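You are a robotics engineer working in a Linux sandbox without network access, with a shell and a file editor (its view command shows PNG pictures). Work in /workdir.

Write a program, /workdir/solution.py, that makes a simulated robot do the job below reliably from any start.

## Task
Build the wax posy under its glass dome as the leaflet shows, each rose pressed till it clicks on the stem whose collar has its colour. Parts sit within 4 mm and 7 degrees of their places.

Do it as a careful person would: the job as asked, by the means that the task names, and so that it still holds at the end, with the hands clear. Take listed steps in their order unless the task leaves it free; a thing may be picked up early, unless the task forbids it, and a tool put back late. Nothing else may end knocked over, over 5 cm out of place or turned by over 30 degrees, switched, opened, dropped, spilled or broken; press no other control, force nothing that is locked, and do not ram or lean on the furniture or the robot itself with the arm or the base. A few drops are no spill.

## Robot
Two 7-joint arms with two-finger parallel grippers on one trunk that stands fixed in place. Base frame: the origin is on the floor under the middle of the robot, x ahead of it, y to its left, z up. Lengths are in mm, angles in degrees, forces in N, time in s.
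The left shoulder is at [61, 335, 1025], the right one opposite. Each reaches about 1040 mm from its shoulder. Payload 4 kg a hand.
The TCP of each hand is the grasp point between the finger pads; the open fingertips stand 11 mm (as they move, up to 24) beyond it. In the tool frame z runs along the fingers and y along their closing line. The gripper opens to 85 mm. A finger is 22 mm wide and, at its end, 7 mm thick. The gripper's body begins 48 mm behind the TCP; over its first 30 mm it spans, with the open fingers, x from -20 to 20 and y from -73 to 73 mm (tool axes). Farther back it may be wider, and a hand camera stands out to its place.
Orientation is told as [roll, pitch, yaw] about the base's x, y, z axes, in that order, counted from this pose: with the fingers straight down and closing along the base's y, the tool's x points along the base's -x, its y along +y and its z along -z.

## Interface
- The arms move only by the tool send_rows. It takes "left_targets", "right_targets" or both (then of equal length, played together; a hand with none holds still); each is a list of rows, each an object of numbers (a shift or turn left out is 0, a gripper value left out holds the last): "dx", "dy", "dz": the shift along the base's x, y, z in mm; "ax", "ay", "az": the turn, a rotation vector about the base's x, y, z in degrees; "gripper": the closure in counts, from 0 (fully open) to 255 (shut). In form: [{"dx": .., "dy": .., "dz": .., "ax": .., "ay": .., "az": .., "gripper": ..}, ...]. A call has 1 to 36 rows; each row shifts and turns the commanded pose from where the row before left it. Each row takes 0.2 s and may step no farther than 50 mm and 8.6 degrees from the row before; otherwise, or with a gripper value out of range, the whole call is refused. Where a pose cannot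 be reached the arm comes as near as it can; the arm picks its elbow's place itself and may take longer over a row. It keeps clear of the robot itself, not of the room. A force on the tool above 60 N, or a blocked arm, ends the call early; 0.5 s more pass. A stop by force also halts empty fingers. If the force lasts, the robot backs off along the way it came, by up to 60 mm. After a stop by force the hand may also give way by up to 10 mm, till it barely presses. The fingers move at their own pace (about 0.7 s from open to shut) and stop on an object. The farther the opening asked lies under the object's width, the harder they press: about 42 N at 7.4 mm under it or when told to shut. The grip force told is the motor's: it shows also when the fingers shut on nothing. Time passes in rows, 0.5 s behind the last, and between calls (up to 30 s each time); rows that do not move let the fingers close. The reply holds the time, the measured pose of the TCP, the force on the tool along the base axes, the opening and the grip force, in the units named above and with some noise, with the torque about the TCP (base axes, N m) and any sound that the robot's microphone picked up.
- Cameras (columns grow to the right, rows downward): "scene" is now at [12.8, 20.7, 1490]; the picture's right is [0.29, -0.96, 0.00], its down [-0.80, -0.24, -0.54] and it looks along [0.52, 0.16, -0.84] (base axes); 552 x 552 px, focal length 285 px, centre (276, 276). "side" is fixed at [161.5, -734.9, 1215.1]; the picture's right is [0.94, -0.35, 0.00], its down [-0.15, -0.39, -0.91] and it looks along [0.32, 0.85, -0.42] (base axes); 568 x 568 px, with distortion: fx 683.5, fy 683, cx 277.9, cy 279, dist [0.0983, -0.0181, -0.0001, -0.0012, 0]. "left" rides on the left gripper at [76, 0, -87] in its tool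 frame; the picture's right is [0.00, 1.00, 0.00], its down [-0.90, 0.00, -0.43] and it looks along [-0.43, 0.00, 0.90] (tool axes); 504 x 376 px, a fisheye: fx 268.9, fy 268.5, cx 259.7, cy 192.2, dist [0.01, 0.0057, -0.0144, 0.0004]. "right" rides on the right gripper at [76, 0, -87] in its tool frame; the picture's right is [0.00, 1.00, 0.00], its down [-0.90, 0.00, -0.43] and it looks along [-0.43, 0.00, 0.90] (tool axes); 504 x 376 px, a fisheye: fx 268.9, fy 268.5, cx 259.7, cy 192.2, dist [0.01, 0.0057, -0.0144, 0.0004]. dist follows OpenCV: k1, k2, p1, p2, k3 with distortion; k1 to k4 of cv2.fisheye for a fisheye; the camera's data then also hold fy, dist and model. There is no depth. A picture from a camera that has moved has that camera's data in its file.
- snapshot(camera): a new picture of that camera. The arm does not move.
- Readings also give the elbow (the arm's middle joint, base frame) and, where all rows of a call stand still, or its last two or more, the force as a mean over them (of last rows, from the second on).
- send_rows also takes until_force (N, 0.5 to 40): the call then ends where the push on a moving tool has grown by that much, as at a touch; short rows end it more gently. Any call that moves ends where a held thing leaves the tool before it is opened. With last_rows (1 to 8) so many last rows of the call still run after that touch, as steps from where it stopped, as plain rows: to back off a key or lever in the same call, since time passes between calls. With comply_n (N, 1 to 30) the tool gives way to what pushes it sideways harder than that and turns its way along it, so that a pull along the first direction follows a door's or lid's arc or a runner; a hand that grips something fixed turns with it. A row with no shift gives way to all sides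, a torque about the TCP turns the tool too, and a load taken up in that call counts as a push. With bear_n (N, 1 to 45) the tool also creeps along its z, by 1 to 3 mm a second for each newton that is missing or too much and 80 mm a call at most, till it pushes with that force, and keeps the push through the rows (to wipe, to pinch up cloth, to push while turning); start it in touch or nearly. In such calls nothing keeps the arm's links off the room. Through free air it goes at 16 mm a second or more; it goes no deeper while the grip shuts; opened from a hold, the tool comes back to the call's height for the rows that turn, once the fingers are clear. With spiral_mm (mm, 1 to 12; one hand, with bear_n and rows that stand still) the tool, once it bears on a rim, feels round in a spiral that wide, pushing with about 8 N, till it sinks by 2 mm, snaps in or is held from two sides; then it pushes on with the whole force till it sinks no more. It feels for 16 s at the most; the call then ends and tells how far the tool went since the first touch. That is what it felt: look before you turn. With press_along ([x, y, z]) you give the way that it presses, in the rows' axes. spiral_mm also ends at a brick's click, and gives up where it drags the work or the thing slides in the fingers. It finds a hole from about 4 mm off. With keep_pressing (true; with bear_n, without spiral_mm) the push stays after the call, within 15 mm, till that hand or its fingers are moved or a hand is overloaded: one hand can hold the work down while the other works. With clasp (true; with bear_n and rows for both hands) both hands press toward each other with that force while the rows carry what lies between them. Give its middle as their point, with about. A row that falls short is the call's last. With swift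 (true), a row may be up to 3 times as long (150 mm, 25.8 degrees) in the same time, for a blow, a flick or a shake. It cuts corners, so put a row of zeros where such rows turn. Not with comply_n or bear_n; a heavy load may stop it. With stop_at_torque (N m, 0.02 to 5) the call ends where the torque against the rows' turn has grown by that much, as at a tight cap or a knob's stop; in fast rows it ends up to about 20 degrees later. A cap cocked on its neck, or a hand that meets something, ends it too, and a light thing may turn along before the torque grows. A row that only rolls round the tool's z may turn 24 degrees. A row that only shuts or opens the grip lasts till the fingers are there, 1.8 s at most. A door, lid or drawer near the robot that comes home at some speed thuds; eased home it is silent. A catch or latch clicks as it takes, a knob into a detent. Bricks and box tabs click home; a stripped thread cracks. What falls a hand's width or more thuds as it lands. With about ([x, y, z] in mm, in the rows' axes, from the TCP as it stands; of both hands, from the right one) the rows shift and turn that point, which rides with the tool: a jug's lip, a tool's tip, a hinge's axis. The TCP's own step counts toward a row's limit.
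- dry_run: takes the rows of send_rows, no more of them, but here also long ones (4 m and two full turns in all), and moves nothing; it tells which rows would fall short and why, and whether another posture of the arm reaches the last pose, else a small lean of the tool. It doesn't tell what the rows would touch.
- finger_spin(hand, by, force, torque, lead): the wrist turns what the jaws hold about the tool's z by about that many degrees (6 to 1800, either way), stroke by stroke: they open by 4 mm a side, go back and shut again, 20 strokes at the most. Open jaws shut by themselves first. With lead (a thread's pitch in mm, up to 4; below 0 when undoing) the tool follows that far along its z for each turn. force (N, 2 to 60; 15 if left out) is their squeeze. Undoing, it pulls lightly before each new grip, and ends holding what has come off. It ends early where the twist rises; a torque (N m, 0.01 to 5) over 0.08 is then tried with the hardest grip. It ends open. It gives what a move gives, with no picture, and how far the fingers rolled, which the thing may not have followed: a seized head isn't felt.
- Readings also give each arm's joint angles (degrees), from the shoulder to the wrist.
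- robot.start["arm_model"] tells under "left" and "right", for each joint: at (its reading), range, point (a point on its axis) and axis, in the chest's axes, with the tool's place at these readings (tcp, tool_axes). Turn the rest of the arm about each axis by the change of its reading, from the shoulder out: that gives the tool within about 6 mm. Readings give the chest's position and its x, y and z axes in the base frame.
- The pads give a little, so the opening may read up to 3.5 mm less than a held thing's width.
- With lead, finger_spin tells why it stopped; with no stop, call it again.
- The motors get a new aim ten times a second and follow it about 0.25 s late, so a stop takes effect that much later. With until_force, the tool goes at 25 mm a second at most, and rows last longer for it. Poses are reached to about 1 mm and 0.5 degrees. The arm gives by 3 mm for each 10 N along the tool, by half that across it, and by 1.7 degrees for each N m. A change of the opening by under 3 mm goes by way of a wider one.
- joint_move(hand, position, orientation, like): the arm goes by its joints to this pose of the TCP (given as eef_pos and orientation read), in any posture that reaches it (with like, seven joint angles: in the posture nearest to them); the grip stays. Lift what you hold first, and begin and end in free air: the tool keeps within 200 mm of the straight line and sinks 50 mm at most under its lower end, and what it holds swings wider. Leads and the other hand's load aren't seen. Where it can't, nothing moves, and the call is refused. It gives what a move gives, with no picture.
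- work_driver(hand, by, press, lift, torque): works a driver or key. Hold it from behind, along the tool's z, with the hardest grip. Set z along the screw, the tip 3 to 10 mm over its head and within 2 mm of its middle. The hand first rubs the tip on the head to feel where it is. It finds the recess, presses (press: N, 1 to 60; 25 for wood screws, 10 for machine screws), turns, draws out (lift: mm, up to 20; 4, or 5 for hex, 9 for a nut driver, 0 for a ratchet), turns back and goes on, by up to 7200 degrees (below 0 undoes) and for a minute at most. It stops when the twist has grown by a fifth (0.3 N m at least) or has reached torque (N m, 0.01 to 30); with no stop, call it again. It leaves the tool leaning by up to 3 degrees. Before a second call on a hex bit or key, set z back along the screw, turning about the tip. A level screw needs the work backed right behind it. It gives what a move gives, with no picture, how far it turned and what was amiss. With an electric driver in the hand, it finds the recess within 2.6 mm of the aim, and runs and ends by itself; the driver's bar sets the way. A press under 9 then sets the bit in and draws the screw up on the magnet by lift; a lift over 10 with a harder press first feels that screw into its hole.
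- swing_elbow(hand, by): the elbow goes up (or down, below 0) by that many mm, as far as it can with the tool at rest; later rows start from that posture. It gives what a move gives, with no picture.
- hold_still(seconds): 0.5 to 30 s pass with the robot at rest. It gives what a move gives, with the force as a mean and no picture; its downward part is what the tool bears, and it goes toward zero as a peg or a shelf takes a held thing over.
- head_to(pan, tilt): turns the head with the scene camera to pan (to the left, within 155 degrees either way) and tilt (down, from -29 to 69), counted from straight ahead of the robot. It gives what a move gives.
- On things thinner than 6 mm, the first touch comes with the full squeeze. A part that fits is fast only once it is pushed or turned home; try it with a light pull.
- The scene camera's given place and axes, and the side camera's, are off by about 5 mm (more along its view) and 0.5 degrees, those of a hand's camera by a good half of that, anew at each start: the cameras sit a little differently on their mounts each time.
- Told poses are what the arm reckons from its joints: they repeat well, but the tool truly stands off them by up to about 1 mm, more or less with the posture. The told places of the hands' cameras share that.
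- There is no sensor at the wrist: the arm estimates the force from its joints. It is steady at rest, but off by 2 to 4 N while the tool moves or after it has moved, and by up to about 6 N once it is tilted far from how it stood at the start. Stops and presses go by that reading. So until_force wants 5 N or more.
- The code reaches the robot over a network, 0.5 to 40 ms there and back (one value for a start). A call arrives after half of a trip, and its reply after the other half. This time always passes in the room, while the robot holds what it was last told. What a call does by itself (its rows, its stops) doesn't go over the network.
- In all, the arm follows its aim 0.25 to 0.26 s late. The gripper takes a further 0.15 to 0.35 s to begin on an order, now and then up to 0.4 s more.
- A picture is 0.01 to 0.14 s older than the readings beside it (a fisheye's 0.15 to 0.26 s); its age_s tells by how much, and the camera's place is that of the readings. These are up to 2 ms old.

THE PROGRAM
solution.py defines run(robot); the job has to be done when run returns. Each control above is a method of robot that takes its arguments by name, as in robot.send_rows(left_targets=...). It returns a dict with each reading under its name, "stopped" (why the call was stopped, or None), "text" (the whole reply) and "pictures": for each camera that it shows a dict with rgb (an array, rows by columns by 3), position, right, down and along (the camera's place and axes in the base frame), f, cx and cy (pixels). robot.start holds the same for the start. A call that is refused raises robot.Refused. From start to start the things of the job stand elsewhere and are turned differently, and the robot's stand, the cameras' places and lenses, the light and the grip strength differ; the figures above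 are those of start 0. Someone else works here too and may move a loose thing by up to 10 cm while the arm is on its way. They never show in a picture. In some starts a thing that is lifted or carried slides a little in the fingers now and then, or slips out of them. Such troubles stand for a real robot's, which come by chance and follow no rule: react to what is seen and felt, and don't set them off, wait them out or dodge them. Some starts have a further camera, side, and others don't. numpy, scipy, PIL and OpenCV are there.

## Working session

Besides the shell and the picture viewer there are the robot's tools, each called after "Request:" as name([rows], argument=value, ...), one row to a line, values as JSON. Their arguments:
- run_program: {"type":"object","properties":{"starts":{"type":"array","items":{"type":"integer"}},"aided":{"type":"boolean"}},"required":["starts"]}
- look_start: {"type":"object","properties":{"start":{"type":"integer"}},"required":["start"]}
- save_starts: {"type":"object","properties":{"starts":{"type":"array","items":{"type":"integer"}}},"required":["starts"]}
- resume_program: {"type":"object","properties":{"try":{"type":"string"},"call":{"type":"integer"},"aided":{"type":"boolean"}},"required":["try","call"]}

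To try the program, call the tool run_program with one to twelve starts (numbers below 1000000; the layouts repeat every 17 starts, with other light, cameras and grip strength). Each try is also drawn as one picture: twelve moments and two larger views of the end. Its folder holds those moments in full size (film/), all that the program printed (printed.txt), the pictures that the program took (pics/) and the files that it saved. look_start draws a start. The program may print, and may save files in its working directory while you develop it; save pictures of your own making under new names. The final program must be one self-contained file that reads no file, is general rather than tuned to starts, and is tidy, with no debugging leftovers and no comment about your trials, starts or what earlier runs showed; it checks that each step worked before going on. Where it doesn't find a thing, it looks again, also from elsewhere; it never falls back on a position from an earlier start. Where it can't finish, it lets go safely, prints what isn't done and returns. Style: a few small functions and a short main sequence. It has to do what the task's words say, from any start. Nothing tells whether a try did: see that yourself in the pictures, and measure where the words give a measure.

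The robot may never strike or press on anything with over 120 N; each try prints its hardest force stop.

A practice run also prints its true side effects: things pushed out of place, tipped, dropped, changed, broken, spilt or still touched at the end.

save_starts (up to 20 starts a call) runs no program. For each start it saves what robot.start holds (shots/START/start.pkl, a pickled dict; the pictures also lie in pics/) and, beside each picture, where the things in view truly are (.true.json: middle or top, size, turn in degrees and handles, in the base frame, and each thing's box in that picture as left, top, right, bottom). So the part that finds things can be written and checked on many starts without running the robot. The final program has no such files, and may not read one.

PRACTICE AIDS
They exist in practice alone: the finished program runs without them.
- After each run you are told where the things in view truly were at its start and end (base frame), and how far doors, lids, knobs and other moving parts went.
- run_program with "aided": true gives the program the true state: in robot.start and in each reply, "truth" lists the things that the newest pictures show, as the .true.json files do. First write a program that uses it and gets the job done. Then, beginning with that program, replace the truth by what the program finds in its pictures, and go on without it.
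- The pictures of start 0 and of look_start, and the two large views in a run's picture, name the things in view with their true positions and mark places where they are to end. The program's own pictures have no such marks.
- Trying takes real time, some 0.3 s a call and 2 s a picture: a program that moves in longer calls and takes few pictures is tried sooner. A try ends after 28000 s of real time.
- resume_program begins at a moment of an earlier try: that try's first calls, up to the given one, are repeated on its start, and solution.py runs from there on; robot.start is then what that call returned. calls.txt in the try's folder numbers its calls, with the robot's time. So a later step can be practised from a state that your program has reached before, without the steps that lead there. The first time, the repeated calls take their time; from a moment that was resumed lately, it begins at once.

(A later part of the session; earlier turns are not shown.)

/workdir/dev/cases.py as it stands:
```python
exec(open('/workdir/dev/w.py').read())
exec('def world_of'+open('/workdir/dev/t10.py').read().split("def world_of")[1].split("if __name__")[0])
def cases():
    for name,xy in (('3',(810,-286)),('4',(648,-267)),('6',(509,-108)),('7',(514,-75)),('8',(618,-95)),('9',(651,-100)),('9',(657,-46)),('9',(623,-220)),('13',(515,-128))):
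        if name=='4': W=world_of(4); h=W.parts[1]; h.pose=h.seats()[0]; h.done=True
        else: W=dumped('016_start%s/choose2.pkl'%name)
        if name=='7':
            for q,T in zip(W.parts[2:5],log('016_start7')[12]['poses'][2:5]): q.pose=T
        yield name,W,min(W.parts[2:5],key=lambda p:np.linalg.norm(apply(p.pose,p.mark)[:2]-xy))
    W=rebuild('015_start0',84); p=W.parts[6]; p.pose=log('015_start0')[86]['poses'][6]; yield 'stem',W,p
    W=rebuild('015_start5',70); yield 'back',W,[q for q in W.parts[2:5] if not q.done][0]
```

```bash
cd /workdir && cat src/50_plan.py
```

```text
# ---------------------------------------------------------------- planning

# Sideways and upward, for the fingers, their links and the rest of the arm: first the ample ones, then the least.
MARGINS = ((2, 0.8), (4, 3), (10, 8), (0, 0.3), (2, 1), (4, 4))
NOTHING, FOREARM = np.zeros((0, 3)), lathe((45, -35), (0, -55), count=8)
STEEPEST = 60    # how far a hand may lean close over the table
Plan = namedtuple('Plan', 'cost arm part hand opening direct')


def shell(low, high, step):
    points = box(*(np.linspace(a, b, round((b - a) / step) + 2) for a, b in zip(low, high)))
    return points[((points == low) | (points == high)).any(1)]


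def strip(width, *corners):
    """Points on a bent strip that runs through corners given as (y, z)."""
    line = np.vstack([np.linspace(a, b, 6) for a, b in zip(corners, corners[1:])])
    return np.array([(x, y, z) for x in np.linspace(-width / 2, width / 2, 5) for y, z in line])


@cache
def hand_points(opening):
    """Points on the hand and the wrist, in the tool's frame, and for each the margin that it needs."""
    y, z = opening / 2, fingertip(opening)
    finger = np.vstack([*(PAD_FACE + [0, y + depth, z] for depth in (0, 3.3, 6.6)), shell(*finger_boxes(opening)[1], 5)])
    links = np.vstack([strip(28, (y + 14, z - 35), (y + 31, z - 46), (61 + 0.3 * y, -60 - 0.56 * y), (38, -92)),
                       strip(39, (y + 13, z - 39), (y + 2, z - 39), (0, -46)), strip(39, (y + 13, z - 39), (38, -75))])
    rest = np.vstack([lathe(*((38 if z > -150 else 50, z) for z in range(-78, -380, -14)), count=18),
                      shell((-56, -38, -122), (-30, 38, -79), 14), shell((37, -46, -160), (72, 46, -135), 14),
                      shell((38, -13, -113), (96, 13, -80), 14)])
    return (np.vstack([finger, mirrored(finger, 1), links, mirrored(links, 1), rest]),
            np.repeat([0, 1, 2], [2 * len(finger), 2 * len(links), len(rest)]))


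def detours(arm, start, goal):
    """Level ways from over the start to over the goal: straight on, or bent round whatever may stand between."""
    for z in [max(start[2, 3], goal[2, 3])] + [goal[2, 3] + 50] * int(start[2, 3] > goal[2, 3] + 100):
        first, last = (moved(T, (z - T[2, 3]) * UP) for T in (start, goal))
        middle = arm.path(start, [last], 1e9, 1e9, least=2)[0]
        middle = moved(middle, [100, 0, z - middle[2, 3]])
        leave, come = (moved(T, [-100, -60 * T[1, 2], 0]) for T in (first, last))
        for via in ([], [come], [leave], [middle], [leave, come]):
            yield [first, *via, last]


class Room:
    """The height of everything but the part that is being handled."""

    def __init__(self, world, without=None):
        self.world, self.spots = world, {}
        self.relief = world.table.relief.copy() if world.table else np.zeros(GRID.shape[:2], np.float32)
        for part in world.parts:
            if part is not without and part.pose is not None:
                emboss(self.relief, part.bulk, part.pose)
        self.grown = np.array([cv2.dilate(self.relief, disc(aside)) + up for aside, up in MARGINS])

    def gap(self, arm, T, *openings, tight=False, load=None):
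        """How far the arm could sink from this pose. With a load, given as points, all margins are wide."""
        points, levels = map(np.concatenate, zip(*(hand_points(round(opening)) for opening in openings)))
        wrist = arm.shoulder + arm.span(T)
        forearm = np.linspace(wrist, (wrist + arm.top_elbow(T)) / 2 - 40 * UP, 6)[:, None] + FOREARM
        points = np.vstack([apply(T, points if load is None else np.vstack([points, load])), *forearm])
        levels = np.r_[levels, [2] * (len(points) - len(levels))] + 3 * tight if load is None else 2
        return (points[:, 2] - self.grown[(levels, *cells(points))]).min()

    def catches(self, T, opening):
        """Whether fingers that shut at this pose would catch something else."""
        between = box((-9, 0, 9), np.linspace(-opening / 2, opening / 2, 15), fingertip(opening) - np.array([8, 20, 32]))
        between = apply(T, between)
        return (between[:, 2] < self.relief[cells(between)]).any()

    def spacious(self, arm, T):
        """The nearest pose within easy reach at which the open hand has room."""
        options = [moved(T, [ahead, 0, 0]) for ahead in range(-120, 100, 20)]
        options = [moved(option, max(0, 5 - self.gap(arm, option, 85, load=NOTHING)) * UP) for option in options]
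        return min(options, key=lambda option: np.linalg.norm(option - T) + 2000 * max(0, arm.strain(option) - 0.95))

    def route(self, arm, start, goal, opening, load=NOTHING):
        """Waypoints up, across and down to the goal, as low as is safe, and the highest strain on the way."""
        def gap(T):
            if min(np.linalg.norm((T - end)[:2, 3]) for end in (start, goal)) > 15:
                return self.gap(arm, T, opening, load=load)
            room = self.gap(arm, T, opening, tight=True)
            return room if room > -300 else 0    # no rise helps a hand that stands beside the wall

        ways = []
        for way in detours(arm, start, goal):
            across = [T for T in arm.path(start, way, 12, 3) if abs(T[2, 3] - way[0][2, 3]) < 0.01]
            rise = np.clip(4 - min(map(gap, across)), 0, 300)
            strain = max(arm.strain(moved(T, rise * UP)) for T in across[::-3]) + (rise == 300)
            strain -= max(0, arm.strain(start) - 1)
            score = -rise - 30 * (len(way) - 2) - 2000 * max(0, strain - 1)
            ways.append((score, [moved(T, rise * UP) for T in way] + [goal], strain))
            if score > -90:
                break
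        return best_first(ways)[0][1:]


def direct_grasps(part, T):
    """Cost, pose and opening of hands that hold the part, lying at T, in a way that suits its seat."""
    upright = T[2, 2] > 0.9
    for side in range(0, 360, 15) if upright and len(part.spins) > 1 else (90, -90):
        for rank, lean in enumerate(part.leans):
            R = T[:3, :3] @ hand_turn(side, -lean)
            for extra, pad in [(0, (0, 0, -part.bite)), (1, (-4.6, 0, -6))][:1 if upright else 2]:
                if R[2, 2] < -0.47 and (upright or R[2, 2] > -0.9):
                    hand = pose(R, apply(T, part.grip) - R @ (pad + fingertip(part.width) * UP))
                    for room in (13, 8):
                        yield min(rank, 3) + rank / 4 + extra + 3 * (room < 10), hand, part.width + room


def rough_grasps(part, T):
    """The same for hands that pinch it anywhere, just well enough to lay it down in a better way."""
    corners, ups = apply(T, part.corners), np.array([T[:3, :3] @ lying[2, :3] for tilt, lying in part.lyings if tilt >= 0])
    for yaw, pitch, roll in product(range(0, 360, 15), (0, 15, -15, 30, -30, 45, -45, 60), (0, 12, -12)):
        R = hand_turn(yaw, pitch) @ rot(x=roll)
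        skew = np.degrees(np.arcsin(abs(R[:, 1] @ T[:3, 2])))
        cost = skew / 5 + abs(pitch) / 20 + abs(roll) / 5 + max(0, angle(ups, -R[:, 2]).min() - STEEPEST) / 6
        for rank, along in enumerate(part.pinches):
            centre = apply(T, part.grip + along * UP)
            local = (corners - centre) @ R
            local = local[(abs(local[:, 0]) < 11) & (local[:, 2] < 12)]
            if len(local) and np.ptp(local[:, 1]) < 60:
                low, high = local[:, 1].min(), local[:, 1].max()
                left, right = (local[abs(local[:, 1] - side) < 1.5].mean(0) for side in (low, high))
                hand = pose(R, centre - R @ [-4.6 * np.sign(pitch), -(low + high) / 2, fingertip(high - low) - 6])
                hand[2, 3] += min(left @ R[2], right @ R[2])
                for room in (12, 7):
                    yield cost + rank + 3 * (room < 10), hand, high - low + room


def seatings(room, arm, part, hold, start):
    """Numbers of the seats that the arm can serve with the part held so, and the hand there; the best first."""
    options = []
    for number, seat in enumerate(part.seats()):
        hand = seat @ inverse(hold)
        strain = max(arm.strain(hand), arm.strain(moved(hand, part.hovers[0] * UP)))
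        gap = room.gap(arm, hand, part.width, part.width + 9) if strain < 1 else -1
        if gap > 0:
            turn = abs(arm.course(hand)[3] - arm.course(start)[3])
            outside = hand[:2, 0] @ (seat[:2, 3] - part.support.pose[:2, 3]) / SOCKET_CIRCLE
            options.append((-4 * strain ** 4 - turn / 120 - outside + min(gap, 6) / 2, number, hand))
    return best_first(options)


def clearance(mask):
    return CELL * cv2.distanceTransform(np.uint8(mask), cv2.DIST_L2, 5)


def free_spots(room, part, near):
    """Spots on the bare table with room for the part and a hand, each with all headings; the best first."""
    table = room.world.table
    free = clearance(table.bare & (room.relief <= table.height + 1) & (distances(table.middle) < KIT_RADIUS - 20))
    airy = clearance(table.top & (room.relief < table.height + 50))
    size = np.ptp(part.corners[:, 0]) / 2 + 30
    merit = np.minimum(free, size + 20) / 10 + np.minimum(airy, 120) / 40 - distances(near) / 150
    merit -= sum(3 * (distances(spot) < 60) for spot in part.laid_at)
    spots = [(merit[cells(spot)], spot) for spot in GRID[::15, ::15][free[::15, ::15] > size]]
    return product([spot for _, spot in best_first(spots)[:80]], range(0, 360, 30))


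def handy_spots(room, part, tilt, near):
    """Those spots and headings at which the part, lying at this tilt, is easy to take again."""
    lying = part.resting(tilt, 0, UP, 0)
    grasps, lowest, count = (rough_grasps, 0, 1) if tilt < 0 else (direct_grasps, -3, 24)
    grasps = ((hand, opening) for _, hand, opening in sorted(grasps(part, lying), key=itemgetter(0))
              if apply(hand, hand_points(round(opening))[0])[:, 2].min() > lowest)
    onward = [(arm, inverse(lying) @ hand, opening) for hand, opening in islice(grasps, count)
              for arm in room.world.arms if tilt < 0 or seatings(room, arm, part, inverse(hand) @ lying, arm.pose)]
    for spot, turn in free_spots(room, part, near):
        T = part.resting(tilt, turn, spot, room.world.table.height + 4)
        if any(arm.strain(T @ grasp) < 0.88 and room.gap(arm, T @ grasp, opening + 14) > 0
               for arm, grasp, opening in onward):
            yield spot, turn


def lay_downs(room, arm, part, hold, opening, near, urgent=False):
    """Hands that lay the part on such a spot. One that lay on its back is stood on end, so that it topples over."""
    options = [(angle(lying[2, :3] @ hold[:3, :3].T, -UP), tilt, lying) for tilt, lying in part.lyings]
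    upright = [(lean, tilt, lying) for lean, tilt, lying in options if tilt >= 0 and lean < STEEPEST + 70]
    lean, tilt, lying = min(upright or options, key=itemgetter(0))
    back = -(lying @ inverse(hold))[:3, 2]
    held = rot(*rotvec(swing(back, UP)) * (1 - STEEPEST / max(STEEPEST, lean))) @ lying[:3, :3]
    if tilt not in room.spots:
        room.spots[tilt] = list(islice(handy_spots(room, part, tilt, near), 150))
    for spot, turn in chain(room.spots[tilt], free_spots(room, part, near) if urgent or lean > 90 else []):
        hand = part.placed(rot(z=turn) @ held, spot, room.world.table.height + 1) @ inverse(hold)
        gap = room.gap(arm, hand, opening, opening + 14, tight=True) if arm.strain(hand) < 0.92 else -99
        if gap > -12:
            yield moved(hand, max(0, -gap) * UP)


def fitting(room, part, grasps):
    """Those of the grasps for which there is room, raised a little where the fingers need it."""
    for (cost, hand, opening), arm in product(grasps, room.world.arms):
        strain = arm.strain(hand)
        rise = max(0, -room.gap(arm, hand, opening, opening - 10, tight=True)) if strain < 1 else 99
        if rise < 4.5 and not room.catches(moved(hand, rise * UP), opening):
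            hand = moved(hand, rise * UP)
            crowded = np.clip(-room.gap(arm, hand, opening), 0, 6)
            turn = abs(arm.course(hand)[3] - arm.course(arm.pose)[3])
            failures = sum(np.linalg.norm((hand - other) * [20, 20, 20, 1]) < 10 for other in part.failures)
            cost += 4 * strain ** 4 + turn / 200 + 1.5 * (arm is not room.world.busy) + (rise ** 2 + crowded) / 2
            yield cost + 4 * failures, arm, hand, opening


def plans(world, part, direct):
    """Ways to take the part, roughly the best first, for which there is also a way to put it down."""
    room = Room(world, part)
    grasps = sorted((direct_grasps if direct else rough_grasps)(part, part.pose), key=itemgetter(0))
    for cost, arm, hand, opening in sorted(fitting(room, part, grasps), key=itemgetter(0))[:80]:
        hold = inverse(hand) @ part.pose
        if direct:
            goals = [goal for *_, goal in seatings(room, arm, part, hold, hand)]
        else:
            goals = lay_downs(room, arm, part, hold, opening - 7, hand[:3, 3])
        for goal in islice(goals, 2):
            there, strain = room.route(arm, arm.pose, moved(hand, 70 * UP), opening)
            onward, more = room.route(arm, hand, moved(goal, 45 * UP), opening - 7, apply(hold, part.corners))
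            if max(strain, more) < 1.1:
                yield Plan(cost, arm, part, hand, opening, direct), there + [hand] + onward + [goal]
```

```bash
cd /workdir && cat src/60_job.py; cat dev/hook.py; cat dev/w.py; cat dev/sum.sh dev/tr.sh; ls runs | tail -14
```

```text
# ---------------------------------------------------------------- looking round

class World:
    def __init__(self, robot):
        self.arms = [Arm(robot, 'left'), Arm(robot, 'right')]
        self.busy = self.table = self.lost_at = None
        self.confused = True
        self.base, leaves = Base(), []
        self.holder = holder = Holder(self.base)
        leaves += [Leaf(holder, leaves) for _ in SLOTS]
        stems = [Stem(holder, colour) for colour in STEMS]
        self.steps = [[holder], leaves, stems, *([rose] for rose in map(Rose, stems, STEMS)), [Dome(self.base)]]
        self.parts = [self.base] + sum(self.steps, [])


def travel(world, arm, goal):
    load = apply(arm.hold, arm.part.corners) if arm.part else NOTHING
    way, _ = Room(world, arm.part).route(arm, arm.pose, goal, arm.opening, load)
    arm.go(*way, step=25 if arm.part else 40)
    arm.raise_elbow()


def use(world, arm):
    """Clears the air over the table for this arm, or of both arms."""
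    if world.busy:
        world.busy.unwind()
    if world.busy not in (None, arm):
        travel(world, world.busy, world.busy.parking)
    world.busy = arm


def picture(world, arm):
    view = arm.look()
    if world.holder.done:
        view.discount(apply(world.holder.pose, world.holder.corners))
    return view


def look_from(world, arm, spot, pitch=0, opening=85):
    """A picture from over the table, with the camera as nearly on the robot's side as the wrist allows."""
    use(world, arm)
    yaw = heading(arm.span(pose(hand_turn(0, pitch), spot))) + 25 * arm.sign
    travel(world, arm, Room(world).spacious(arm, pose(hand_turn(yaw if yaw * arm.sign > 0 else 0, pitch), spot)))
    arm.grip(opening)
    return picture(world, arm)


def find_base(world):
    for arm in (*world.arms, None):
        use(world, arm)
    for y in (50, 250, -100):
        views = [look_from(world, world.arms[0], [350, y, 1050], -10)]
        found = best_first(match for height in range(640, 860, 20)
                           for match in recognise(world.base, views, height, lambda spots: spots[:, 0] < 800, Base.rests))
        if found and found[0].score > world.base.least:
            world.base.pose, world.base.done = found[0].pose, True
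            return
    raise Mishap('the base is nowhere to be seen')


def follow_base(world, views):
    """Measures the base by its rim; if it has been moved, so has all that stands on it."""
    before = world.base.pose
    shown, seen = from_above(views, 'walnut', before[2, 3] + 12)
    rim = cv2.filter2D(np.float32(shown / (seen + 0.5)), -1, np.float32(disc(70) - np.pad(disc(54), 8)))
    T = pose(p=GRID[np.unravel_index((rim * (distances(before[:3, 3]) < 150)).argmax(), rim.shape)] + before[2, 3] * UP)
    for reach in (16, 8):
        T = fit(BASE_SHAPE, T, views, [9, 9, 9 * (not world.holder.done), 0, 0, 0], reach=reach)[0]
    if not world.holder.done or np.linalg.norm(T - before) > 4:
        for part in world.parts:
            if part.done:
                part.pose = moved(part.pose, (T - before)[:3, 3])


def sweep(world, back):
    """Pictures of the whole kit from both hands, with the fingers opened differently in each."""
    views = []
    for arm, offsets in zip(world.arms, ((325, 275, 155, 105), (25, -25, -125, -175, -275, -325))):
        for i, (offset, opening) in enumerate(zip(offsets, (85, 60, 40, 25, 10, 85))):
            steep = i % 4 in (0, 3)
            spot = world.base.pose[:3, 3] + [-back - 20 * steep, offset, 260]
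            views.append(look_from(world, arm, spot, 0 if steep else -20, opening))
    return views


def all_rests(world, part):
    """Every way in which the part may lie, also in or on its seat."""
    seats = part.places()[:1] if part.support.done else []
    return part.rests + part.odd_rests + [(0, seat[2, 3] + up - world.table.height) for seat in seats for up in (0, 8)]


def find(world, part, views, rests, centre=UP, reach=np.inf):
    """Notes where the views show the part within reach of a centre, if that beats its best match; tells if it's sure."""
    def vacant(spots):
        free = world.table.holds(spots)
        for other in world.parts:
            if other is not part and other.pose is not None and other.wax == part.wax and other.width >= part.width:
                free &= np.linalg.norm(spots - apply(other.pose, other.mark), axis=-1) > 20
        return free

    def allowed(spots):
        return vacant(spots) & (apart(spots, centre) < reach)

    for match in recognise(part, views, world.table.height, allowed, rests):
        mark = apply(match.pose, part.mark)
        merit = match.score - 0.05 * sum(apart(mark, spot) < 20 for spot in part.missed_at)
        if match.score > part.least and merit > part.merit and vacant(mark):
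            part.score, part.merit, part.pose = match.score, merit, match.pose
            part.doubtful = not match.usual or merit < part.sure
    return part.merit >= part.sure


def inspect(world, part):
    """Looks for the part from close by: where it was last seen, where a hand lost something, and on the holder."""
    marks = [] if part.pose is None else [apply(part.pose, part.mark)]
    for mark in (world.lost_at, world.base.pose[:3, 3] + 40 * UP):
        if mark is not None and all(apart(mark, other) > 50 for other in marks):
            marks.append(mark)
    for mark in marks:
        arm = min(world.arms, key=lambda arm: abs(arm.shoulder[1] - mark[1]) - 200 * (arm is world.busy))
        views = [look_from(world, arm, np.maximum(mark + offset, [290, -999, 0]))
                 for offset in ([-30, 65, 105], [-90, 0, 105], [-30, -65, 105])]
        if mark is marks[0]:
            part.forget()
        if any(find(world, part, views, all_rests(world, part), mark, reach) for reach in (25, 150)):
            break
    part.doubtful = False
    part.done = part.pose is not None and part.support.done and part.is_seated() and part.clicked == part.clicks


def survey(world):
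    """Finds every loose part, the widest first; looks again from other places while one is missing."""
    if not world.base.done:
        find_base(world)
    views = []
    for back in (50, 130, 10):
        loose = sorted((part for part in world.parts if not part.done), key=lambda part: -part.width)
        views += sweep(world, back)
        if world.table is None:
            for arm in world.arms:
                calibrate(arm, [view for view in views if view.arm is arm])
        follow_base(world, views)
        world.table = Table(views, world.base.pose)
        for part in loose:
            part.forget()
        for part in loose:
            find(world, part, views, part.rests) or find(world, part, views, all_rests(world, part))
        world.table.add_strangers(world.parts)
        for part in loose:
            if part.pose is None and world.lost_at is not None:
                inspect(world, part)
        if all(part.pose is not None for part in loose):
            return


# ---------------------------------------------------------------- taking a part

def choose(world, parts):
    """The best way that the arm can really go to take the first of these parts or its like, or else another."""
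    first = [part for part in parts if part.name == parts[0].name]
    for group, direct, limit in ((first, True, 10), (first, False, 12), (parts, True, 99), (parts, False, 99)):
        ways = merge(*(plans(world, part, direct) for part in group), key=lambda way: way[0].cost)
        for plan, waypoints in islice(takewhile(lambda way: way[0].cost < limit, ways), 25):
            use(world, plan.arm)
            if plan.arm.reaches(waypoints):
                return plan
    raise Mishap(f'there is no way to take the {parts[0].name}')


def still_there(part, view):
    """Measures the part once more, unless the hand hides it; tells whether it lies as it was thought to."""
    if view.sees(apply(part.pose, part.corners)).mean() < 0.5:
        return True
    score, T, _ = settle(part, part.pose, [view])
    if score > 0.55 * part.score:
        part.pose = T
    return part.pose is T


def take(world, plan):
    """Looks at the part twice on the way down and grips it; tells whether it is held."""
    arm, part = plan.arm, plan.part
    local, part.doubtful = inverse(part.pose) @ plan.hand, True
    arm.grip(min(arm.opening, plan.opening))
    travel(world, arm, moved(plan.hand, 70 * UP))
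    arm.grip(plan.opening)
    for height in (35, 0):
        if not still_there(part, picture(world, arm)):
            return False
        if np.linalg.norm((part.pose @ local - plan.hand)[:3, 3]) > 5:
            part.doubtful = False
            return False
        if arm.touch(moved(part.pose @ local, height * UP)) > 4:
            arm.rise(70)
            return False
    hold = inverse(arm.pose) @ part.pose
    arm.grip(0)
    if abs(arm.opening - part.width) < 3.5 or not plan.direct and arm.opening > 3:
        arm.part, arm.hold, arm.held_at, part.pose = part, hold, arm.opening, None
    else:
        let_go(arm, plan.opening, 70)
    return arm.part is part


def let_go(arm, opening, rise):
    arm.part = None
    arm.grip(opening)
    arm.rise(rise)


# ---------------------------------------------------------------- putting it in its seat

def measure_hold(arm, view):
    """Corrects how the part sits between the fingers, where it may have slid or turned."""
    part = arm.part
    pivot = pose(p=apply(arm.hold, part.grip))
    step = 260 / np.linalg.norm(part.corners - part.grip, axis=1).max()
    fits = []
    for n in range(-4, 5):
        guess = pivot @ pose(rot(y=n * step)) @ inverse(pivot) @ arm.hold
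        T, share = fit(part.held_shape, guess, [view], part.slack, pivot, in_hand=True)
        fits.append((share - 0.015 * abs(n), T))
    share, T = best_first(fits)[0]
    if share > 0.45:
        arm.hold = T


def has_slid(arm, view):
    part = arm.part
    grip = apply(arm.hold, part.grip)
    T, share = fit(part.seated_shape, arm.hold, [view], part.slack, pose(p=grip), in_hand=True)
    return share > 0.3 and np.linalg.norm(apply(T, part.grip) - grip) > 2


def aim(arm, number):
    """Measures the hold from high up, against the table, and the seat from close by; returns the seat."""
    part = arm.part
    for height in part.hovers:
        for _ in range(3):
            arm.go(moved(part.seats()[number] @ inverse(arm.hold), height * UP), step=20)
            view, before = arm.look(), arm.hold
            if not part.support.refresh([view]):
                raise Mishap(f'the {part.support.name} is not where it was')
            if height == part.hovers[0]:
                measure_hold(arm, view)
            if angle(before[:3, 2], arm.hold[:3, 2]) < 3:
                break
    return part.seats()[number]


def feel_down(arm, hand, past=-0.5, lag=1.7):
    """Lowers the hand in small steps until it is held up or the part clicks; returns how far over its goal it stays."""
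    level = arm.pose[2, 3]
    while hand[2, 3] - past < arm.pose[2, 3] < level + lag and not arm.part.clicked:
        arm.send([{'dz': -2.5}])
        level -= 2.5
    reached = arm.pose[2, 3]
    arm.send([{'dz': 0.8 * max(0, reached - level)}])
    return reached - hand[2, 3]


def click(arm, hand):
    """Presses a rose on. One that sits on its stem without a click is let settle and pressed again."""
    for again in (True, True, False):
        if not -1.5 < feel_down(arm, hand, 2.5, 6) < 3.5 or arm.part.clicked or not again:
            return arm.part.clicked
        arm.grip(arm.part.width + 9)
        arm.go(moved(hand, 2 * UP))
        arm.grip(0)


def insert(arm, hand):
    """Tells whether the part went home."""
    part = arm.part
    arm.go(moved(hand, (part.depth + 9) * UP), moved(hand, (part.depth + 3) * UP), step=20)
    if part.clicks:
        return click(arm, hand)
    return feel_down(arm, hand) < part.depth - 4.5 and not (isinstance(part, Stem) and has_slid(arm, arm.look()))


def put(world, arm):
    """Carries the held part to its seat, sets it in and checks that it stands there."""
    use(world, arm)
    part, room = arm.part, Room(world)
    for _, number, hand in seatings(room, arm, part, arm.hold, arm.pose)[:6]:
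        way, _ = room.route(arm, arm.pose, moved(hand, part.hovers[0] * UP), arm.opening, apply(arm.hold, part.corners))
        if arm.reaches(way + [hand]):
            break
    else:
        raise Mishap(f'the {part.name} cannot be brought to its seat')
    travel(world, arm, way[-1])
    for ahead, aside, twist in part.probes:
        hand = aim(arm, number) @ pose(rot(z=twist)) @ inverse(arm.hold)
        if insert(arm, moved(hand, rot(z=heading(hand[:3, 0])) @ [ahead, aside, 0])):
            break
        arm.rise(part.depth + 10)
    else:
        raise Mishap(f'the {part.name} does not go in')
    part.pose = part.seats()[number]
    let_go(arm, part.width + 9, 40)
    views = [arm.look()]
    part.done = part.refresh(views) and presence(part, part.pose, views) > 0.3 and part.is_seated()
    if not part.done:
        raise Mishap(f'the {part.name} is not in its seat')


def lay_down(world, arm):
    """Lays the held part on a free spot of the table or, if the arm reaches none, on whatever is below."""
    use(world, arm)
    part, room = arm.part, Room(world)
    for hand in islice(lay_downs(room, arm, part, arm.hold, arm.opening, arm.pose[:3, 3], urgent=True), 30):
        way, strain = room.route(arm, arm.pose, moved(hand, 25 * UP), arm.opening, apply(arm.hold, part.corners))
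        if strain < 1.1 and arm.reaches(way + [hand]):
            travel(world, arm, way[-1])
            feel_down(arm, hand)
            break
    else:
        arm.touch(moved(arm.pose, (world.table.height - arm.pose[2, 3]) * UP))
    part.pose = arm.pose @ arm.hold
    part.laid_at.append(apply(part.pose, part.mark))
    let_go(arm, arm.opening + 12, 70)


# ---------------------------------------------------------------- the job

def free_hand(world):
    arm = world.busy
    if arm and arm.holds() and not arm.part.clicked:
        lay_down(world, arm)
    elif arm:
        world.lost_at = np.r_[arm.pose[:2, 3], world.table.height + 30] if arm.part else world.lost_at
        let_go(arm, arm.opening + 5, 40)


def install_one(world, parts):
    for part in parts:
        if part.pose is not None and (part.doubtful or part.is_seated()):
            inspect(world, part)
        if part.done:
            return
    found = [part for part in parts if part.pose is not None]
    if not found:
        raise Mishap(f'the {parts[0].name} is not found')
    plan = choose(world, found)
    if take(world, plan):
        (put if plan.direct else lay_down)(world, plan.arm)
    elif plan.part.doubtful:
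        plan.part.failures.append(plan.hand)
        plan.part.missed_at.append(apply(plan.part.pose, plan.part.mark))


def install(world, parts):
    """Brings these parts to their seats, looking round again after each mishap; tells whether all are there."""
    for _ in range(12 * len(parts)):
        try:
            if world.confused:
                free_hand(world)
                survey(world)
            world.confused = False
            install_one(world, [part for part in parts if not part.done])
        except Mishap as mishap:
            print(f'Looking round again, as {mishap}.')
            world.confused = True
        if all(part.done for part in parts):
            return True
    return False


def withdraw(world):
    for _ in range(3):
        try:
            free_hand(world)
            return use(world, None)
        except Mishap as mishap:
            print(f'The hands are not clear yet, as {mishap}.')


def run(robot):
    world = World(robot)
    all(install(world, parts) for parts in world.steps)
    withdraw(world)
    missing = [part.name for part in world.parts[1:] if not part.done]
    print('Not done: ' + ', '.join(missing) if missing else 'The posy stands under its dome.')


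# ======================================================== development hooks
import pickle, sys, time, traceback, inspect as inspect_
MAX_MISHAPS, MAX_T, STOP_AT, P_DROP = 8, 2600, None, 0
_run = run
def run(robot):
    LOG, F, S = [], open('trace.txt', 'w'), dict(t=0., truth=[], W=None, n=0)
    np.set_printoptions(suppress=True, linewidth=220, precision=1)
    G = globals()
    def note(*a): print('%6.1f' % S['t'], *a, file=F, flush=True)
    def six(T): return np.r_[T[:3, 3], rotvec(T[:3, :3])]
    def where(): return '<'.join([f.function for f in inspect_.stack(0)[2:9] if f.function not in ('w', 'run', '<genexpr>', '<lambda>')][:3])
    NAMES = {'base': 'walnut base', 'holder': 'green stem holder', 'leaf': 'wax leaf', 'dome': 'glass dome', 'yellow stem': 'short stem', 'red stem': 'medium stem', 'pink stem': 'long stem', 'white stem': 'tall stem', **{c + ' rose': c + ' wax rose' for c in STEMS}}
    def err(part, T):
        if T is None: return 'None'
        c = apply(T, (0, 6, 24) if part.name == 'leaf' else (0, 0, part.corners[:, 2].max() / 2))
        s = 'at %s tilt %.0f' % (c, angle(T[:3, 2], UP)) + (' yaw %.0f' % heading(T[:3, 0]) if part.name in ('leaf', 'holder') else '')
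        tr = [t for t in S['truth'] if t['name'] == NAMES[part.name]]
        if tr:
            t = min(tr, key=lambda t: np.linalg.norm(c - t['centre'])); s += ' ERR %s true tilt %s yaw %s' % (c - t['centre'], t['tilt'], t['yaw'])
        return s
    class Spy:
        Refused, start = robot.Refused, robot.start
        def __getattr__(self, name):
            def call(**k):
                if S['t'] > MAX_T or S['n'] > MAX_MISHAPS: raise KeyboardInterrupt
                try: r = getattr(robot, name)(**k)
                except robot.Refused as e: note('   REFUSED', name, str(e)[:400], str(k)[:200]); raise
                if name == 'joint_move': note('   joint_move', r['text'][:200].replace('\n', ' | '))
                S['t'] = r.get('clock', S['t'])
                if r.get('truth') is not None and name == 'snapshot': S['truth'] = r['truth']
                if name == 'snapshot': S['pic'] = r['pictures'][k['camera']]
                if name == 'dry_run' and 'every row is in reach' not in r['text']: note('   dry', r['text'][:300].replace('\n', ' | '))
                if name == 'send_rows':
                    x = {a: b for a, b in r.items() if not a.startswith(('left_', 'right_', 'chest', 'head', 'stops so far', 'left joints', 'right joints')) and a not in ('clock', 'text', 'pictures', 'truth') and b}
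                    if x: note('   reply', str(x)[:400])
                    S['last'] = r
                    for a, b in k.items():
                        if a.endswith('_targets') and b == [{'dz': -2.5}]: S.setdefault('z', []).append((r[a[:-7] + 'eef_pos'][2], r[a[:-7] + 'ft_force'][2]))
                if name == 'swing_elbow': note('   elbow', round(k['by']))
                return r
            return call
    def wrap_(owner, name, after, before=None):
        f = getattr(owner, name) if owner else G[name]
        def w(*a, **k):
            pre = before(*a, **k) if before else None
            t0 = time.process_time(); r = f(*a, **k); S['cpu'] = time.process_time() - t0; after(r, pre, *a, **k); return r
        setattr(owner, name, w) if owner else G.__setitem__(name, w)
    def looked(v, pre, arm):
        v.n = len(LOG); W = S['W']
        LOG.append(dict(tag=where(), cam=arm.side, pic=S['pic'], pose=arm.pose, opening=arm.opening, truth=S['truth'], mount=arm.mount, t=S['t'], table=arm.table_colour,
                        part=arm.part and W.parts.index(arm.part), hold=arm.hold, poses=[p.pose for p in W.parts], done=[p.done for p in W.parts]))
        if 'sweep' not in where() or arm.joints[1] < 5: note('  look', v.n, where(), arm.course(arm.pose), 'j', np.int32(arm.joints))
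    wrap_(Arm, 'look', looked)
    wrap_(World, '__init__', lambda r, p, w, *a: S.__setitem__('W', w))
    def surveyed(r, p, W):
        S['truth'] = [t for l in LOG[-10:] for t in l['truth']]
        note('SURVEY table %.1f' % W.table.height, 'mounts', [six(a.mount) for a in W.arms], 'cpu %.0f' % S['cpu'])
        for q in W.parts:
            if not q.done: note('    ', q.name, '%.2f' % q.score, 'ODD' if q.doubtful else '', err(q, q.pose))
    wrap_(None, 'survey', surveyed)
    def dump(W, parts):
        S['k'] = S.get('k', 0) + 1
        import gzip
        pickle.dump(dict(table=W.table.__dict__, poses=[p.pose for p in W.parts], done=[p.done for p in W.parts], arms=[a.pose for a in W.arms], joints=[a.joints for a in W.arms], busy=W.arms.index(W.busy), truth=S['truth']), gzip.open('choose%d.pkl' % S['k'], 'wb', 1))
        if parts[0].name == STOP_AT: raise KeyboardInterrupt
    wrap_(None, 'choose', lambda *a: None, dump)
    wrap_(None, 'choose', lambda p, _, W, parts: note('PLAN', S['k'], p.part.name, p.arm.side, 'direct' if p.direct else 'ROUGH', 'cost %.1f' % p.cost, p.arm.course(p.hand), 'open %.0f' % p.opening, 'lean %.0f' % angle(-p.hand[:3, 2], p.part.pose[:3, 2]), 'cpu %.1f' % S['cpu']))
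    wrap_(None, 'settle', lambda r, p, *a, **k: S.__setitem__('score', r[0]))
    wrap_(None, 'still_there', lambda r, pre, part, view: note('  still', r, 'score %.2f/%.2f' % (S['score'], part.score), 'moved', apply(part.pose, part.mark) - apply(pre, part.mark), err(part, part.pose)), lambda part, view: part.pose)
    wrap_(None, 'inspect', lambda r, pre, W, part: note('INSPECT', part.name, 'score %.2f' % part.score, err(part, part.pose), 'cpu %.0f' % S['cpu']))
    wrap_(None, 'has_slid', lambda r, pre, arm, view: note('  slid', r, 'share %.2f' % S['shares'][-1], apply(S['T'], arm.part.grip) - apply(arm.hold, arm.part.grip), rotvec(S['T'][:3, :3] @ arm.hold[:3, :3].T), err(arm.part, view.hand @ arm.hold)))
    wrap_(None, 'take', lambda r, p, W, plan: note('  take', r, 'opening', plan.arm.opening, 'F', S['last'].get(plan.arm.side + '_ft_force')))
    def fitted_(r, p, *a, **k): S.setdefault('shares', []).append(r[1]); S['shares'] = S['shares'][-9:]; S['T'] = r[0]
    wrap_(None, 'fit', fitted_)
    wrap_(None, 'measure_hold', lambda r, pre, arm, view: note('  hold', 'share %.2f' % max(S['shares']), 'moved', apply(arm.hold, arm.part.grip) - apply(pre, arm.part.grip), rotvec(arm.hold[:3, :3] @ pre[:3, :3].T), err(arm.part, view.hand @ arm.hold)), lambda arm, view: arm.hold)
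    wrap_(Part, 'refresh', lambda r, pre, part, views: note('  refresh', part.name, 'share %.2f' % S['shares'][-1], 'presence %.2f' % presence(part, part.pose, views), 'moved', part.pose[:3, 3] - pre[:3, 3], err(part, part.pose)), lambda part, views: part.pose)
    wrap_(None, 'feel_down', lambda r, pre, arm, hand, *a: note('  feel left %.1f of %d' % (r, arm.part.depth), 'xy', arm.pose[:2, 3] - hand[:2, 3], 'snap' * arm.part.clicked, 'steps', -np.diff([pre] + [z for z, f in S['z']]), 'Fz', np.int32([f for z, f in S['z']][-3:])), lambda arm, *a: S.__setitem__('z', []) or arm.pose[2, 3])
    wrap_(Arm, 'touch', lambda r, pre, arm, T: r > 1.5 and note('  touch left %.1f' % r))
    wrap_(None, 'lay_down', lambda r, pre, W, arm: note('  laid down', arm.course(arm.pose)))
    wrap_(Mishap, '__init__', lambda r, p, e, text: S.__setitem__('n', S['n'] + 1) or note('MISHAP', text, where(), S['W'].busy and (S['W'].busy.course(S['W'].busy.pose), np.int32(S['W'].busy.joints))))
    rng = np.random.default_rng(int(abs(sum(robot.start['left_eef_pos']) + sum(robot.start['right_joint angles'])) * 10))
    def drop(arm, what):
        note('INJECT', what, arm.part.name, arm.course(arm.pose)); arm.part.drop = None
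        arm.grip(arm.opening + 14); arm.grip(0)
    def before_put(W, arm):
        p = arm.part
        if not hasattr(p, 'drop'):
            p.drop = p.name not in ('holder', 'dome') and rng.random() < P_DROP and ('rest' if 'stem' in p.name and rng.random() < 0.4 else 'seat')
        if p.drop == 'rest':
            arm.rise(rng.uniform(60, 110)); arm.go(moved(arm.pose, np.r_[rng.uniform(-10, 10), rng.uniform(0, 40), 0])); drop(arm, 'rest')
    def before_aim(arm, number):
        if arm.part.drop == 'seat':
            arm.go(moved(arm.pose, np.r_[rng.uniform(-25, 25, 2), rng.uniform(0, 30)])); drop(arm, 'seat')
    wrap_(None, 'put', lambda *a: None, before_put)
    wrap_(None, 'aim', lambda *a: None, before_aim)
    try:
        _run(Spy())
    except KeyboardInterrupt:
        print('ABORTED')
    except Exception:
        note(traceback.format_exc()); print(traceback.format_exc()[-600:])
    finally:
        print('t=%.0f' % S['t']); pickle.dump(LOG, open('log.pkl', 'wb'))
# rebuilds the World of a run as it was just before look number i (or after the last look, with i=None)
exec(open('/workdir/dev/t10.py').read().split("def world_of")[0])
def rebuild(run,i,busy=None):
    L=log(run); W=World(FR()); last=max(k for k in range(i+1) if 'sweep' in L[k]['tag']); first=last
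    while 'sweep' in L[first-1]['tag']: first-=1
    first=max(first,last-9); f='/tmp/tab_%s_%d.pkl'%(run,last)
    nxt=L[min(i+1,len(L)-1)]
    for p,T,d in zip(W.parts,nxt['poses'],nxt['done']): p.pose=T; p.done=d; p.score=0.8
    if not os.path.exists(f):
        t=Table([view(run,k) for k in range(first,last+1)],W.base.pose)
        ref=next((l['poses'] for l in L[last+1:] if 'sweep' not in l['tag']),nxt['poses'])
        t.add_strangers([types.SimpleNamespace(pose=T,corners=p.corners) for p,T in zip(W.parts,ref)]); pickle.dump(t.__dict__,open(f,'wb'))
    W.table=Table.__new__(Table); W.table.__dict__=pickle.load(open(f,'rb'))
    W.busy=W.arms[L[i]['cam']=='right']; W.busy.pose=L[i]['pose']; W.busy.opening=L[i]['opening']
    return W
def dumped(path):
    import gzip; d=pickle.load(gzip.open('/workdir/runs/'+path,'rb')); W=World(FR()); W.table=Table.__new__(Table); W.table.__dict__=d['table']; W.table.middle=d['poses'][0][:3,3]
    for p,T,done in zip(W.parts,d['poses'],d['done']): p.pose=T; p.done=done; p.score=0.8
    for a,T,j in zip(W.arms,d['arms'],d['joints']): a.pose=T; a.joints=j
    W.busy=W.arms[d['busy']]; return W
def why(W,p,direct,n=5):
    room=Room(W,p); t0=time.time()
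    G=sorted(direct_grasps(p,p.pose) if direct else rough_grasps(p),key=itemgetter(0))
    F=sorted(fitting(W,room,p,G),key=itemgetter(0))
    R=[(hand,o,a) for c,hand,o in G for a in W.arms if a.strain(hand)<1]
    print(p.name,'direct' if direct else 'rough',len(G),'reach',len(R),'fit',len(F),'best gap %.1f'%max([-99]+[room.gap(a,h,o,min(o-7,p.width)) for h,o,a in R]),'%.1fs'%(time.time()-t0))
    for cost,arm,hand,o in F[:n]:
        hold=inverse(hand)@p.pose; t0=time.time()
        goals=[g for *_,g in seatings(room,arm,p,hold,hand)] if direct else list(islice(lay_downs(W,room,arm,p,hold,hand),2))
        there,s=room.route(arm,arm.pose,moved(hand,70*UP),o)
        on=[room.route(arm,hand,moved(g,45*UP),p.width,apply(hold,p.corners)) for g in goals[:2]]
        print('   ',arm.side,'%.1f'%cost,arm.course(hand).round(),'there z %.0f s %.2f'%(there[-2][2,3],s),'goals',len(goals),['z %.0f s %.2f'%(w[-2][2,3],s) for w,s in on],'%.1fs'%(time.time()-t0))
def relief_pic(W,centre,half=50,size=300,without=None):
    i,j=cells(np.asarray(centre,float)); R=np.pad(Room(W,without).relief,half,mode='edge')[i:i+2*half,j:j+2*half]
    return np.ascontiguousarray(cv2.resize(cv2.applyColorMap(np.uint8(np.clip((R-740)*4,0,255)),cv2.COLORMAP_JET)[::-1,::-1,::-1],(size,size),interpolation=cv2.INTER_NEAREST))
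#!/bin/sh
# dev/sum.sh run... : only what is out of the ordinary
for r in "$@"; do echo "== $r"; python3 - $r <<'P'
import sys,re
out=[]; 
for l in open('/workdir/runs/%s/trace.txt'%sys.argv[1]):
    l=re.sub(r' +',' ',l.strip()).replace('[ ','[').replace('array','').replace('true tilt','tt').replace(', dtype=int32','')
    m=re.search(r'feel left (\S+) of (\d+)',l)
    odd=any(k in l for k in('MISHAP','INJECT','ROUGH','take False','still False','slid True','REFUSED','joint_move','Traceback','Error')) or 'None' in l and 'reply' not in l and 'at' not in l.split()
    if m and (float(m[1])>int(m[2])-4.5 and 'snap' not in l or m[2]=='8' and 'snap' not in l): odd=True
    if odd: out.append(l[:150])
print('\n'.join(out))
P
done
#!/bin/sh
# dev/tr.sh run from to : compact trace
awk -v a=${2:-0} -v b=${3:-99999} '$1+0>=a && $1+0<=b' runs/$1/trace.txt | grep -vE "^ *[0-9.]+      [a-z]+ .*(at|None)|SURVEY|elbow" | grep -vE "${4:-NOTHING}" | sed -E 's/ +/ /g; s/\[ /[/g; s/array//g; s/, dtype=int32//; s/<install[_a-z<>]*//; s/true tilt/tt/' | cut -c1-${W:-170}
022_start31
022_start32
023_start34
023_start36
023_start37
023_start38
023_start39
023_start40
023_start42
023_start43
023_start44
023_start46
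023_start47
023_start48
```

```bash
cd /workdir && sh dev/sum.sh 023_start40 023_start37 023_start48 | cut -c1-160 | head -70; ls runs/023_start40; cat dev/t10.py | head -50; cat dev/t22.py
```

```text
== 023_start40
124.1 still False score 0.25/0.89 moved [0. 0. 0.] at [327.8 318. 756.3] tilt 0 yaw 25 ERR [10.8 65. 0.3] tt 0 yaw 55.0
124.1 take False opening 29.2 F [1.8, -1.0, -1.4]
238.1 PLAN 3 leaf right ROUGH cost 1.7 [521.6 -237.7 767.5 -150. 0. 0. ] open 36 lean 73 cpu 25.0
365.2 PLAN 5 leaf right ROUGH cost 3.2 [434.8 -264.4 768.1 -225. 10.6 10.6] open 36 lean 58 cpu 16.7
492.9 PLAN 7 leaf left ROUGH cost 8.5 [491.7 -109.1 772.1 180. -0. -15. ] open 36 lean 70 cpu 5.7
603.4 MISHAP the yellow stem is no longer held send<go<travel (([459.3, -64.7, 903.4, 224.7, -14.1, 14. ]), ([33, 43, 0, 72, -20, 69, -70]))
834.9 MISHAP there is no way to take the yellow stem choose<install_one<install (([452.6, 44.7, 905.4, -243.2, 17.7, 9.2]), ([50, 39, 30, 84, -42, 67,
907.4 MISHAP there is no way to take the yellow stem choose<install_one<install (([478.6, -274.3, 999.5, -10.4, -3.7, -19.8]), ([13, 6, 0, 112, 11, 43
985.2 MISHAP there is no way to take the yellow stem choose<install_one<install (([479.2, -274.5, 1000.6, -10.6, -4. , -20. ]), ([14, 6, 1, 112, 12, 4
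1065.5 MISHAP there is no way to take the yellow stem choose<install_one<install (([479.3, -274.2, 999.8, -10.4, -3.4, -19.9]), ([16, 6, 4, 112, 10, 4
1151.9 MISHAP there is no way to take the yellow stem choose<install_one<install (([478.9, -274.9, 1000.1, -10.4, -3.6, -20.1]), ([18, 6, 5, 112, 10, 
1232.5 MISHAP there is no way to take the yellow stem choose<install_one<install (([479.9, -274.4, 1000.2, -10.7, -4.2, -19.6]), ([24, 6, 12, 112, 9, 
1315.8 MISHAP there is no way to take the yellow stem choose<install_one<install (([478.6, -273.5, 1000.4, -10.2, -3.5, -20.1]), ([27, 6, 15, 113, 8, 
1426.8 MISHAP there is no way to take the yellow stem choose<install_one<install (([386.4, -131.7, 848.6, 0.1, 0. , -0.2]), ([35, 25, 6, 115, -4, 38, 
== 023_start37
256.9 MISHAP there is no way to take the leaf choose<install_one<install (([611.7, 29. , 856.3, 299.3, -24.1, -13.8]), ([11, 42, -14, 90, -16, 27, -12
376.7 MISHAP there is no way to take the leaf choose<install_one<install (([738.6, -359.8, 850.3, -26.9, -0.3, -0.1]), ([-13, 66, -41, 38, 38, 82, 141
499.8 MISHAP there is no way to take the leaf choose<install_one<install (([738.3, -360.1, 850. , -27.3, 0. , 0. ]), ([-6, 62, -14, 39, 13, 79, 150]))
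621.1 MISHAP there is no way to take the leaf choose<install_one<install (([738.7, -360.9, 849.4, -27.1, -0.4, 0. ]), ([-8, 63, -19, 39, 18, 79, 148])
747.9 MISHAP there is no way to take the leaf choose<install_one<install (([731.9, -359. , 854.7, -26.6, 0. , 0. ]), ([-10, 62, -25, 41, 23, 79, 146])
866.5 MISHAP there is no way to take the leaf choose<install_one<install (([732.3, -358.6, 855.1, -26.7, -0.1, -0. ]), ([-10, 63, -29, 41, 26, 79, 145
987.9 PLAN 10 leaf right ROUGH cost 22.7 [802.2 -302.5 763.4 -120. 39. -22.5] open 42 lean 38 cpu 9.0
== 023_start48
277.3 PLAN 4 leaf left ROUGH cost 3.1 [484.8 -75.9 766.9 45. 0. 0. ] open 32 lean 72 cpu 5.9
580.6 MISHAP the right arm was stopped: stopped in row 20 (right hand): the held thing left the tool; the commanded pose is now the measured one send<
716.1 feel left -4.0 of 8 xy [0.5 -0.1] steps [2. 2.5 2.3 2.2 2.6 2.5] Fz [0 0 1]
727.7 feel left -3.5 of 8 xy [0.8 -0.2] steps [2.5 2.5 2.5 2.7 2.5 2. ] Fz [0 0 1]
739.2 feel left -3.9 of 8 xy [0.6 -0.3] steps [1.7 2.4 2.4 2.1 2.6 2.4] Fz [0 0 0]
753.6 feel left -4.0 of 8 xy [-0.2 0.3] steps [2.7 2.8 2.5 2. 2.7 1.8] Fz [0 1 2]
765.4 feel left -4.1 of 8 xy [0.6 -0.1] steps [2.2 2.7 2.7 2.1 3.1 2.4] Fz [0 1 1]
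781.8 feel left -4.2 of 8 xy [-0.3 -0.1] steps [2.1 2.2 3. 2.3 2. 2.2] Fz [0 0 1]
793.7 feel left -3.7 of 8 xy [-0. 0.1] steps [2.4 2.8 2.4 2. 3.1 2.1] Fz [0 0 0]
806.2 feel left -3.8 of 8 xy [-0.3 -1.1] steps [2.4 2.3 2.5 2.5 2.3 2.6] Fz [0 0 0]
806.9 MISHAP the yellow rose does not go in put<install_one<install (([585.9, -24.1, 848.9, 30.1, 12. , -20.1]), ([45, 50, 1, 71, 26, 55, 90]))
829.8 feel left 0.3 of 8 xy [0.2 -0.1] steps [2.1 2.5 2.3 2.7 2.6 2.6 2.4 2.6 2.4 2.3] Fz [0 0 0]
931.7 PLAN 12 yellow rose left ROUGH cost 5.7 [508.9 109.4 763.5 60. 39. -22.5] open 51 lean 134 cpu 4.4
967.8 feel left 0.3 of 8 xy [-0.1 -0.1] steps [2.6 2.4 3. 2. 3.3 2.1 2.4 2.4 2.4 2.4] Fz [0 1 0]
1046.6 still False score 0.06/0.96 moved [0. 0. 0.] at [507.5 -287.7 757.7] tilt 0 ERR [-63.5 18.3 3.7] tt 56 yaw 100.0
1046.6 take False opening 51.1 F [-1.1, 0.1, 4.2]
1063.7 PLAN 15 red rose right ROUGH cost 1.8 [578.2 -305.8 774.6 -180. 0. 0. ] open 51 lean 60 cpu 4.0
1099.9 feel left -0.0 of 8 xy [-0.4 -0.1] steps [2.3 2.6 2.6 2.5 2.4 2.3 2.9 2.6 2.3 2.7] Fz [2 3 1]
calls.txt
choose1.pkl
choose10.pkl
choose11.pkl
choose12.pkl
choose13.pkl
choose14.pkl
choose15.pkl
choose16.pkl
choose17.pkl
choose18.pkl
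choose19.pkl
choose2.pkl
choose20.pkl
choose3.pkl
choose4.pkl
choose5.pkl
choose6.pkl
choose7.pkl
choose8.pkl
choose9.pkl
film
film.png
log.pkl
pics
printed.txt
solution.py
trace.txt
# offline: plans for every part of every surveyed layout (perception from the stored survey)
exec(open('/workdir/dev/t4.py').read().split("if __name__")[0])
class FR:
    Refused=Exception
    start={k:v for s,g in (('left',1),('right',-1)) for k,v in {s+'_orientation':[0,0,90*g],s+'_eef_pos':[390,510*g,1000],s+'_opening':85,s+'_joint angles':[0]*6+[120],s+'_elbow':[0,0,1400]}.items()}
def world_of(a):
    f='/tmp/w%s.pkl'%a; W=World(FR())
    if not os.path.exists(f):
        V=load(SURVEYS[int(a)]); tr=truths(V); V=[v for v in V if v.tag=='survey']
        for A in {v.arm for v in V}: calibrate(A,[v for v in V if v.arm is A])
        W.base.pose=pose(p=np.array([t for t in tr if t['name']=='walnut base'][0]['centre'])-13*UP); W.table=Table(V,W.base.pose)
        for p in W.parts[1:]: find(W,p,V,p.rests)
        W.table.add_strangers(W.parts)
        for p in W.parts[1:]:
            if p.pose is not None:
                e=min(np.linalg.norm(centre(p,p.pose)-t['centre']) for t in tr if t['name']==NAMES[p.name])
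                if e>6: print(a,'OFF',p.name,round(e))
        pickle.dump((W.table.__dict__,[p.pose for p in W.parts]),open(f,'wb'))
    d,P=pickle.load(open(f,'rb')); W.table=Table.__new__(Table); W.table.__dict__=d
    for p,T in zip(W.parts,P): p.pose=T
    return W
if __name__=='__main__':
  for a in sys.argv[1:]:
    W=world_of(a); out=[]; t0=time.time()
    for parts in W.steps:
        while not all(p.done for p in parts):
            loose=[p for p in parts if not p.done]
            if any(p.pose is None for p in loose): out.append('MISSING '+loose[0].name); p=loose[0]; p.pose=p.seats()[0]; p.done=True; continue
            for direct in (True,False):
                r=next(merge(*(plans(W,p,direct) for p in loose),key=lambda w:w[0].cost),None)
                if r: break
            if not r: out.append('NOWAY %s %s'%(loose[0].name,loose[0].pose[:3,3].round())); p=loose[0]; p.pose=p.seats()[0]; p.done=True; continue
            plan,way=r; p=plan.part; W.busy=plan.arm; hold=inverse(plan.hand)@p.pose
            out.append('%s%s:%s%.0f/%.0f z%.0f'%(''.join(w[0] for w in p.name.split()),'' if direct else '*ROUGH',plan.arm.side[0],plan.cost,angle(-plan.hand[:3,2],p.pose[:3,2]),way[-3][2,3]))
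            p.pose=way[-1]@hold; p.done=direct
            if not direct and p.name=='leaf': p.pose=p.resting(73,heading(p.pose[:3,2])-90,apply(p.pose,p.mark),740)
            plan.arm.pose=moved(way[-1],40*UP); plan.arm.joints=[0]*7
            if len(out)>25: break
    print(a,'%.0fs'%(time.time()-t0),' '.join(out),flush=True)
exec(open('/workdir/dev/cases.py').read())
def chainplan(W,p,n=4):
    for k in range(n):
        t0=time.time(); got=None
        for direct in (True,False):
            got=next(plans(W,p,direct),None)
            if got: break
        if not got: print('  none'); return
        pl,way=got; hold=inverse(pl.hand)@p.pose; T=way[-1]@hold
        print('  ',pl.arm.side,'direct' if direct else 'rough','%.1f'%pl.cost,pl.arm.course(pl.hand).round(),'open %.0f'%pl.opening,'->',pl.arm.course(way[-1]).round(),'tilt %.0f y.z %.2f'%(angle(T[:3,2],UP),T[2,1]),'%.1fs'%(time.time()-t0),flush=True)
        if direct: return
        W.busy=pl.arm; pl.arm.pose=moved(way[-1],70*UP)
        tilt=87 if 'stem' in p.name else 73 if T[2,1]<0 else -115
        p.pose=p.resting(tilt,heading(T[:3,2])-90 if 'stem' in p.name else heading(T[:3,0]),apply(T,p.mark),W.table.height)
if __name__=='__main__':
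    W=dumped('017_start7/choose11.pkl'); print('stem7'); chainplan(W,W.parts[6])
    for name,W,p in cases(): print(name); chainplan(W,p)
```

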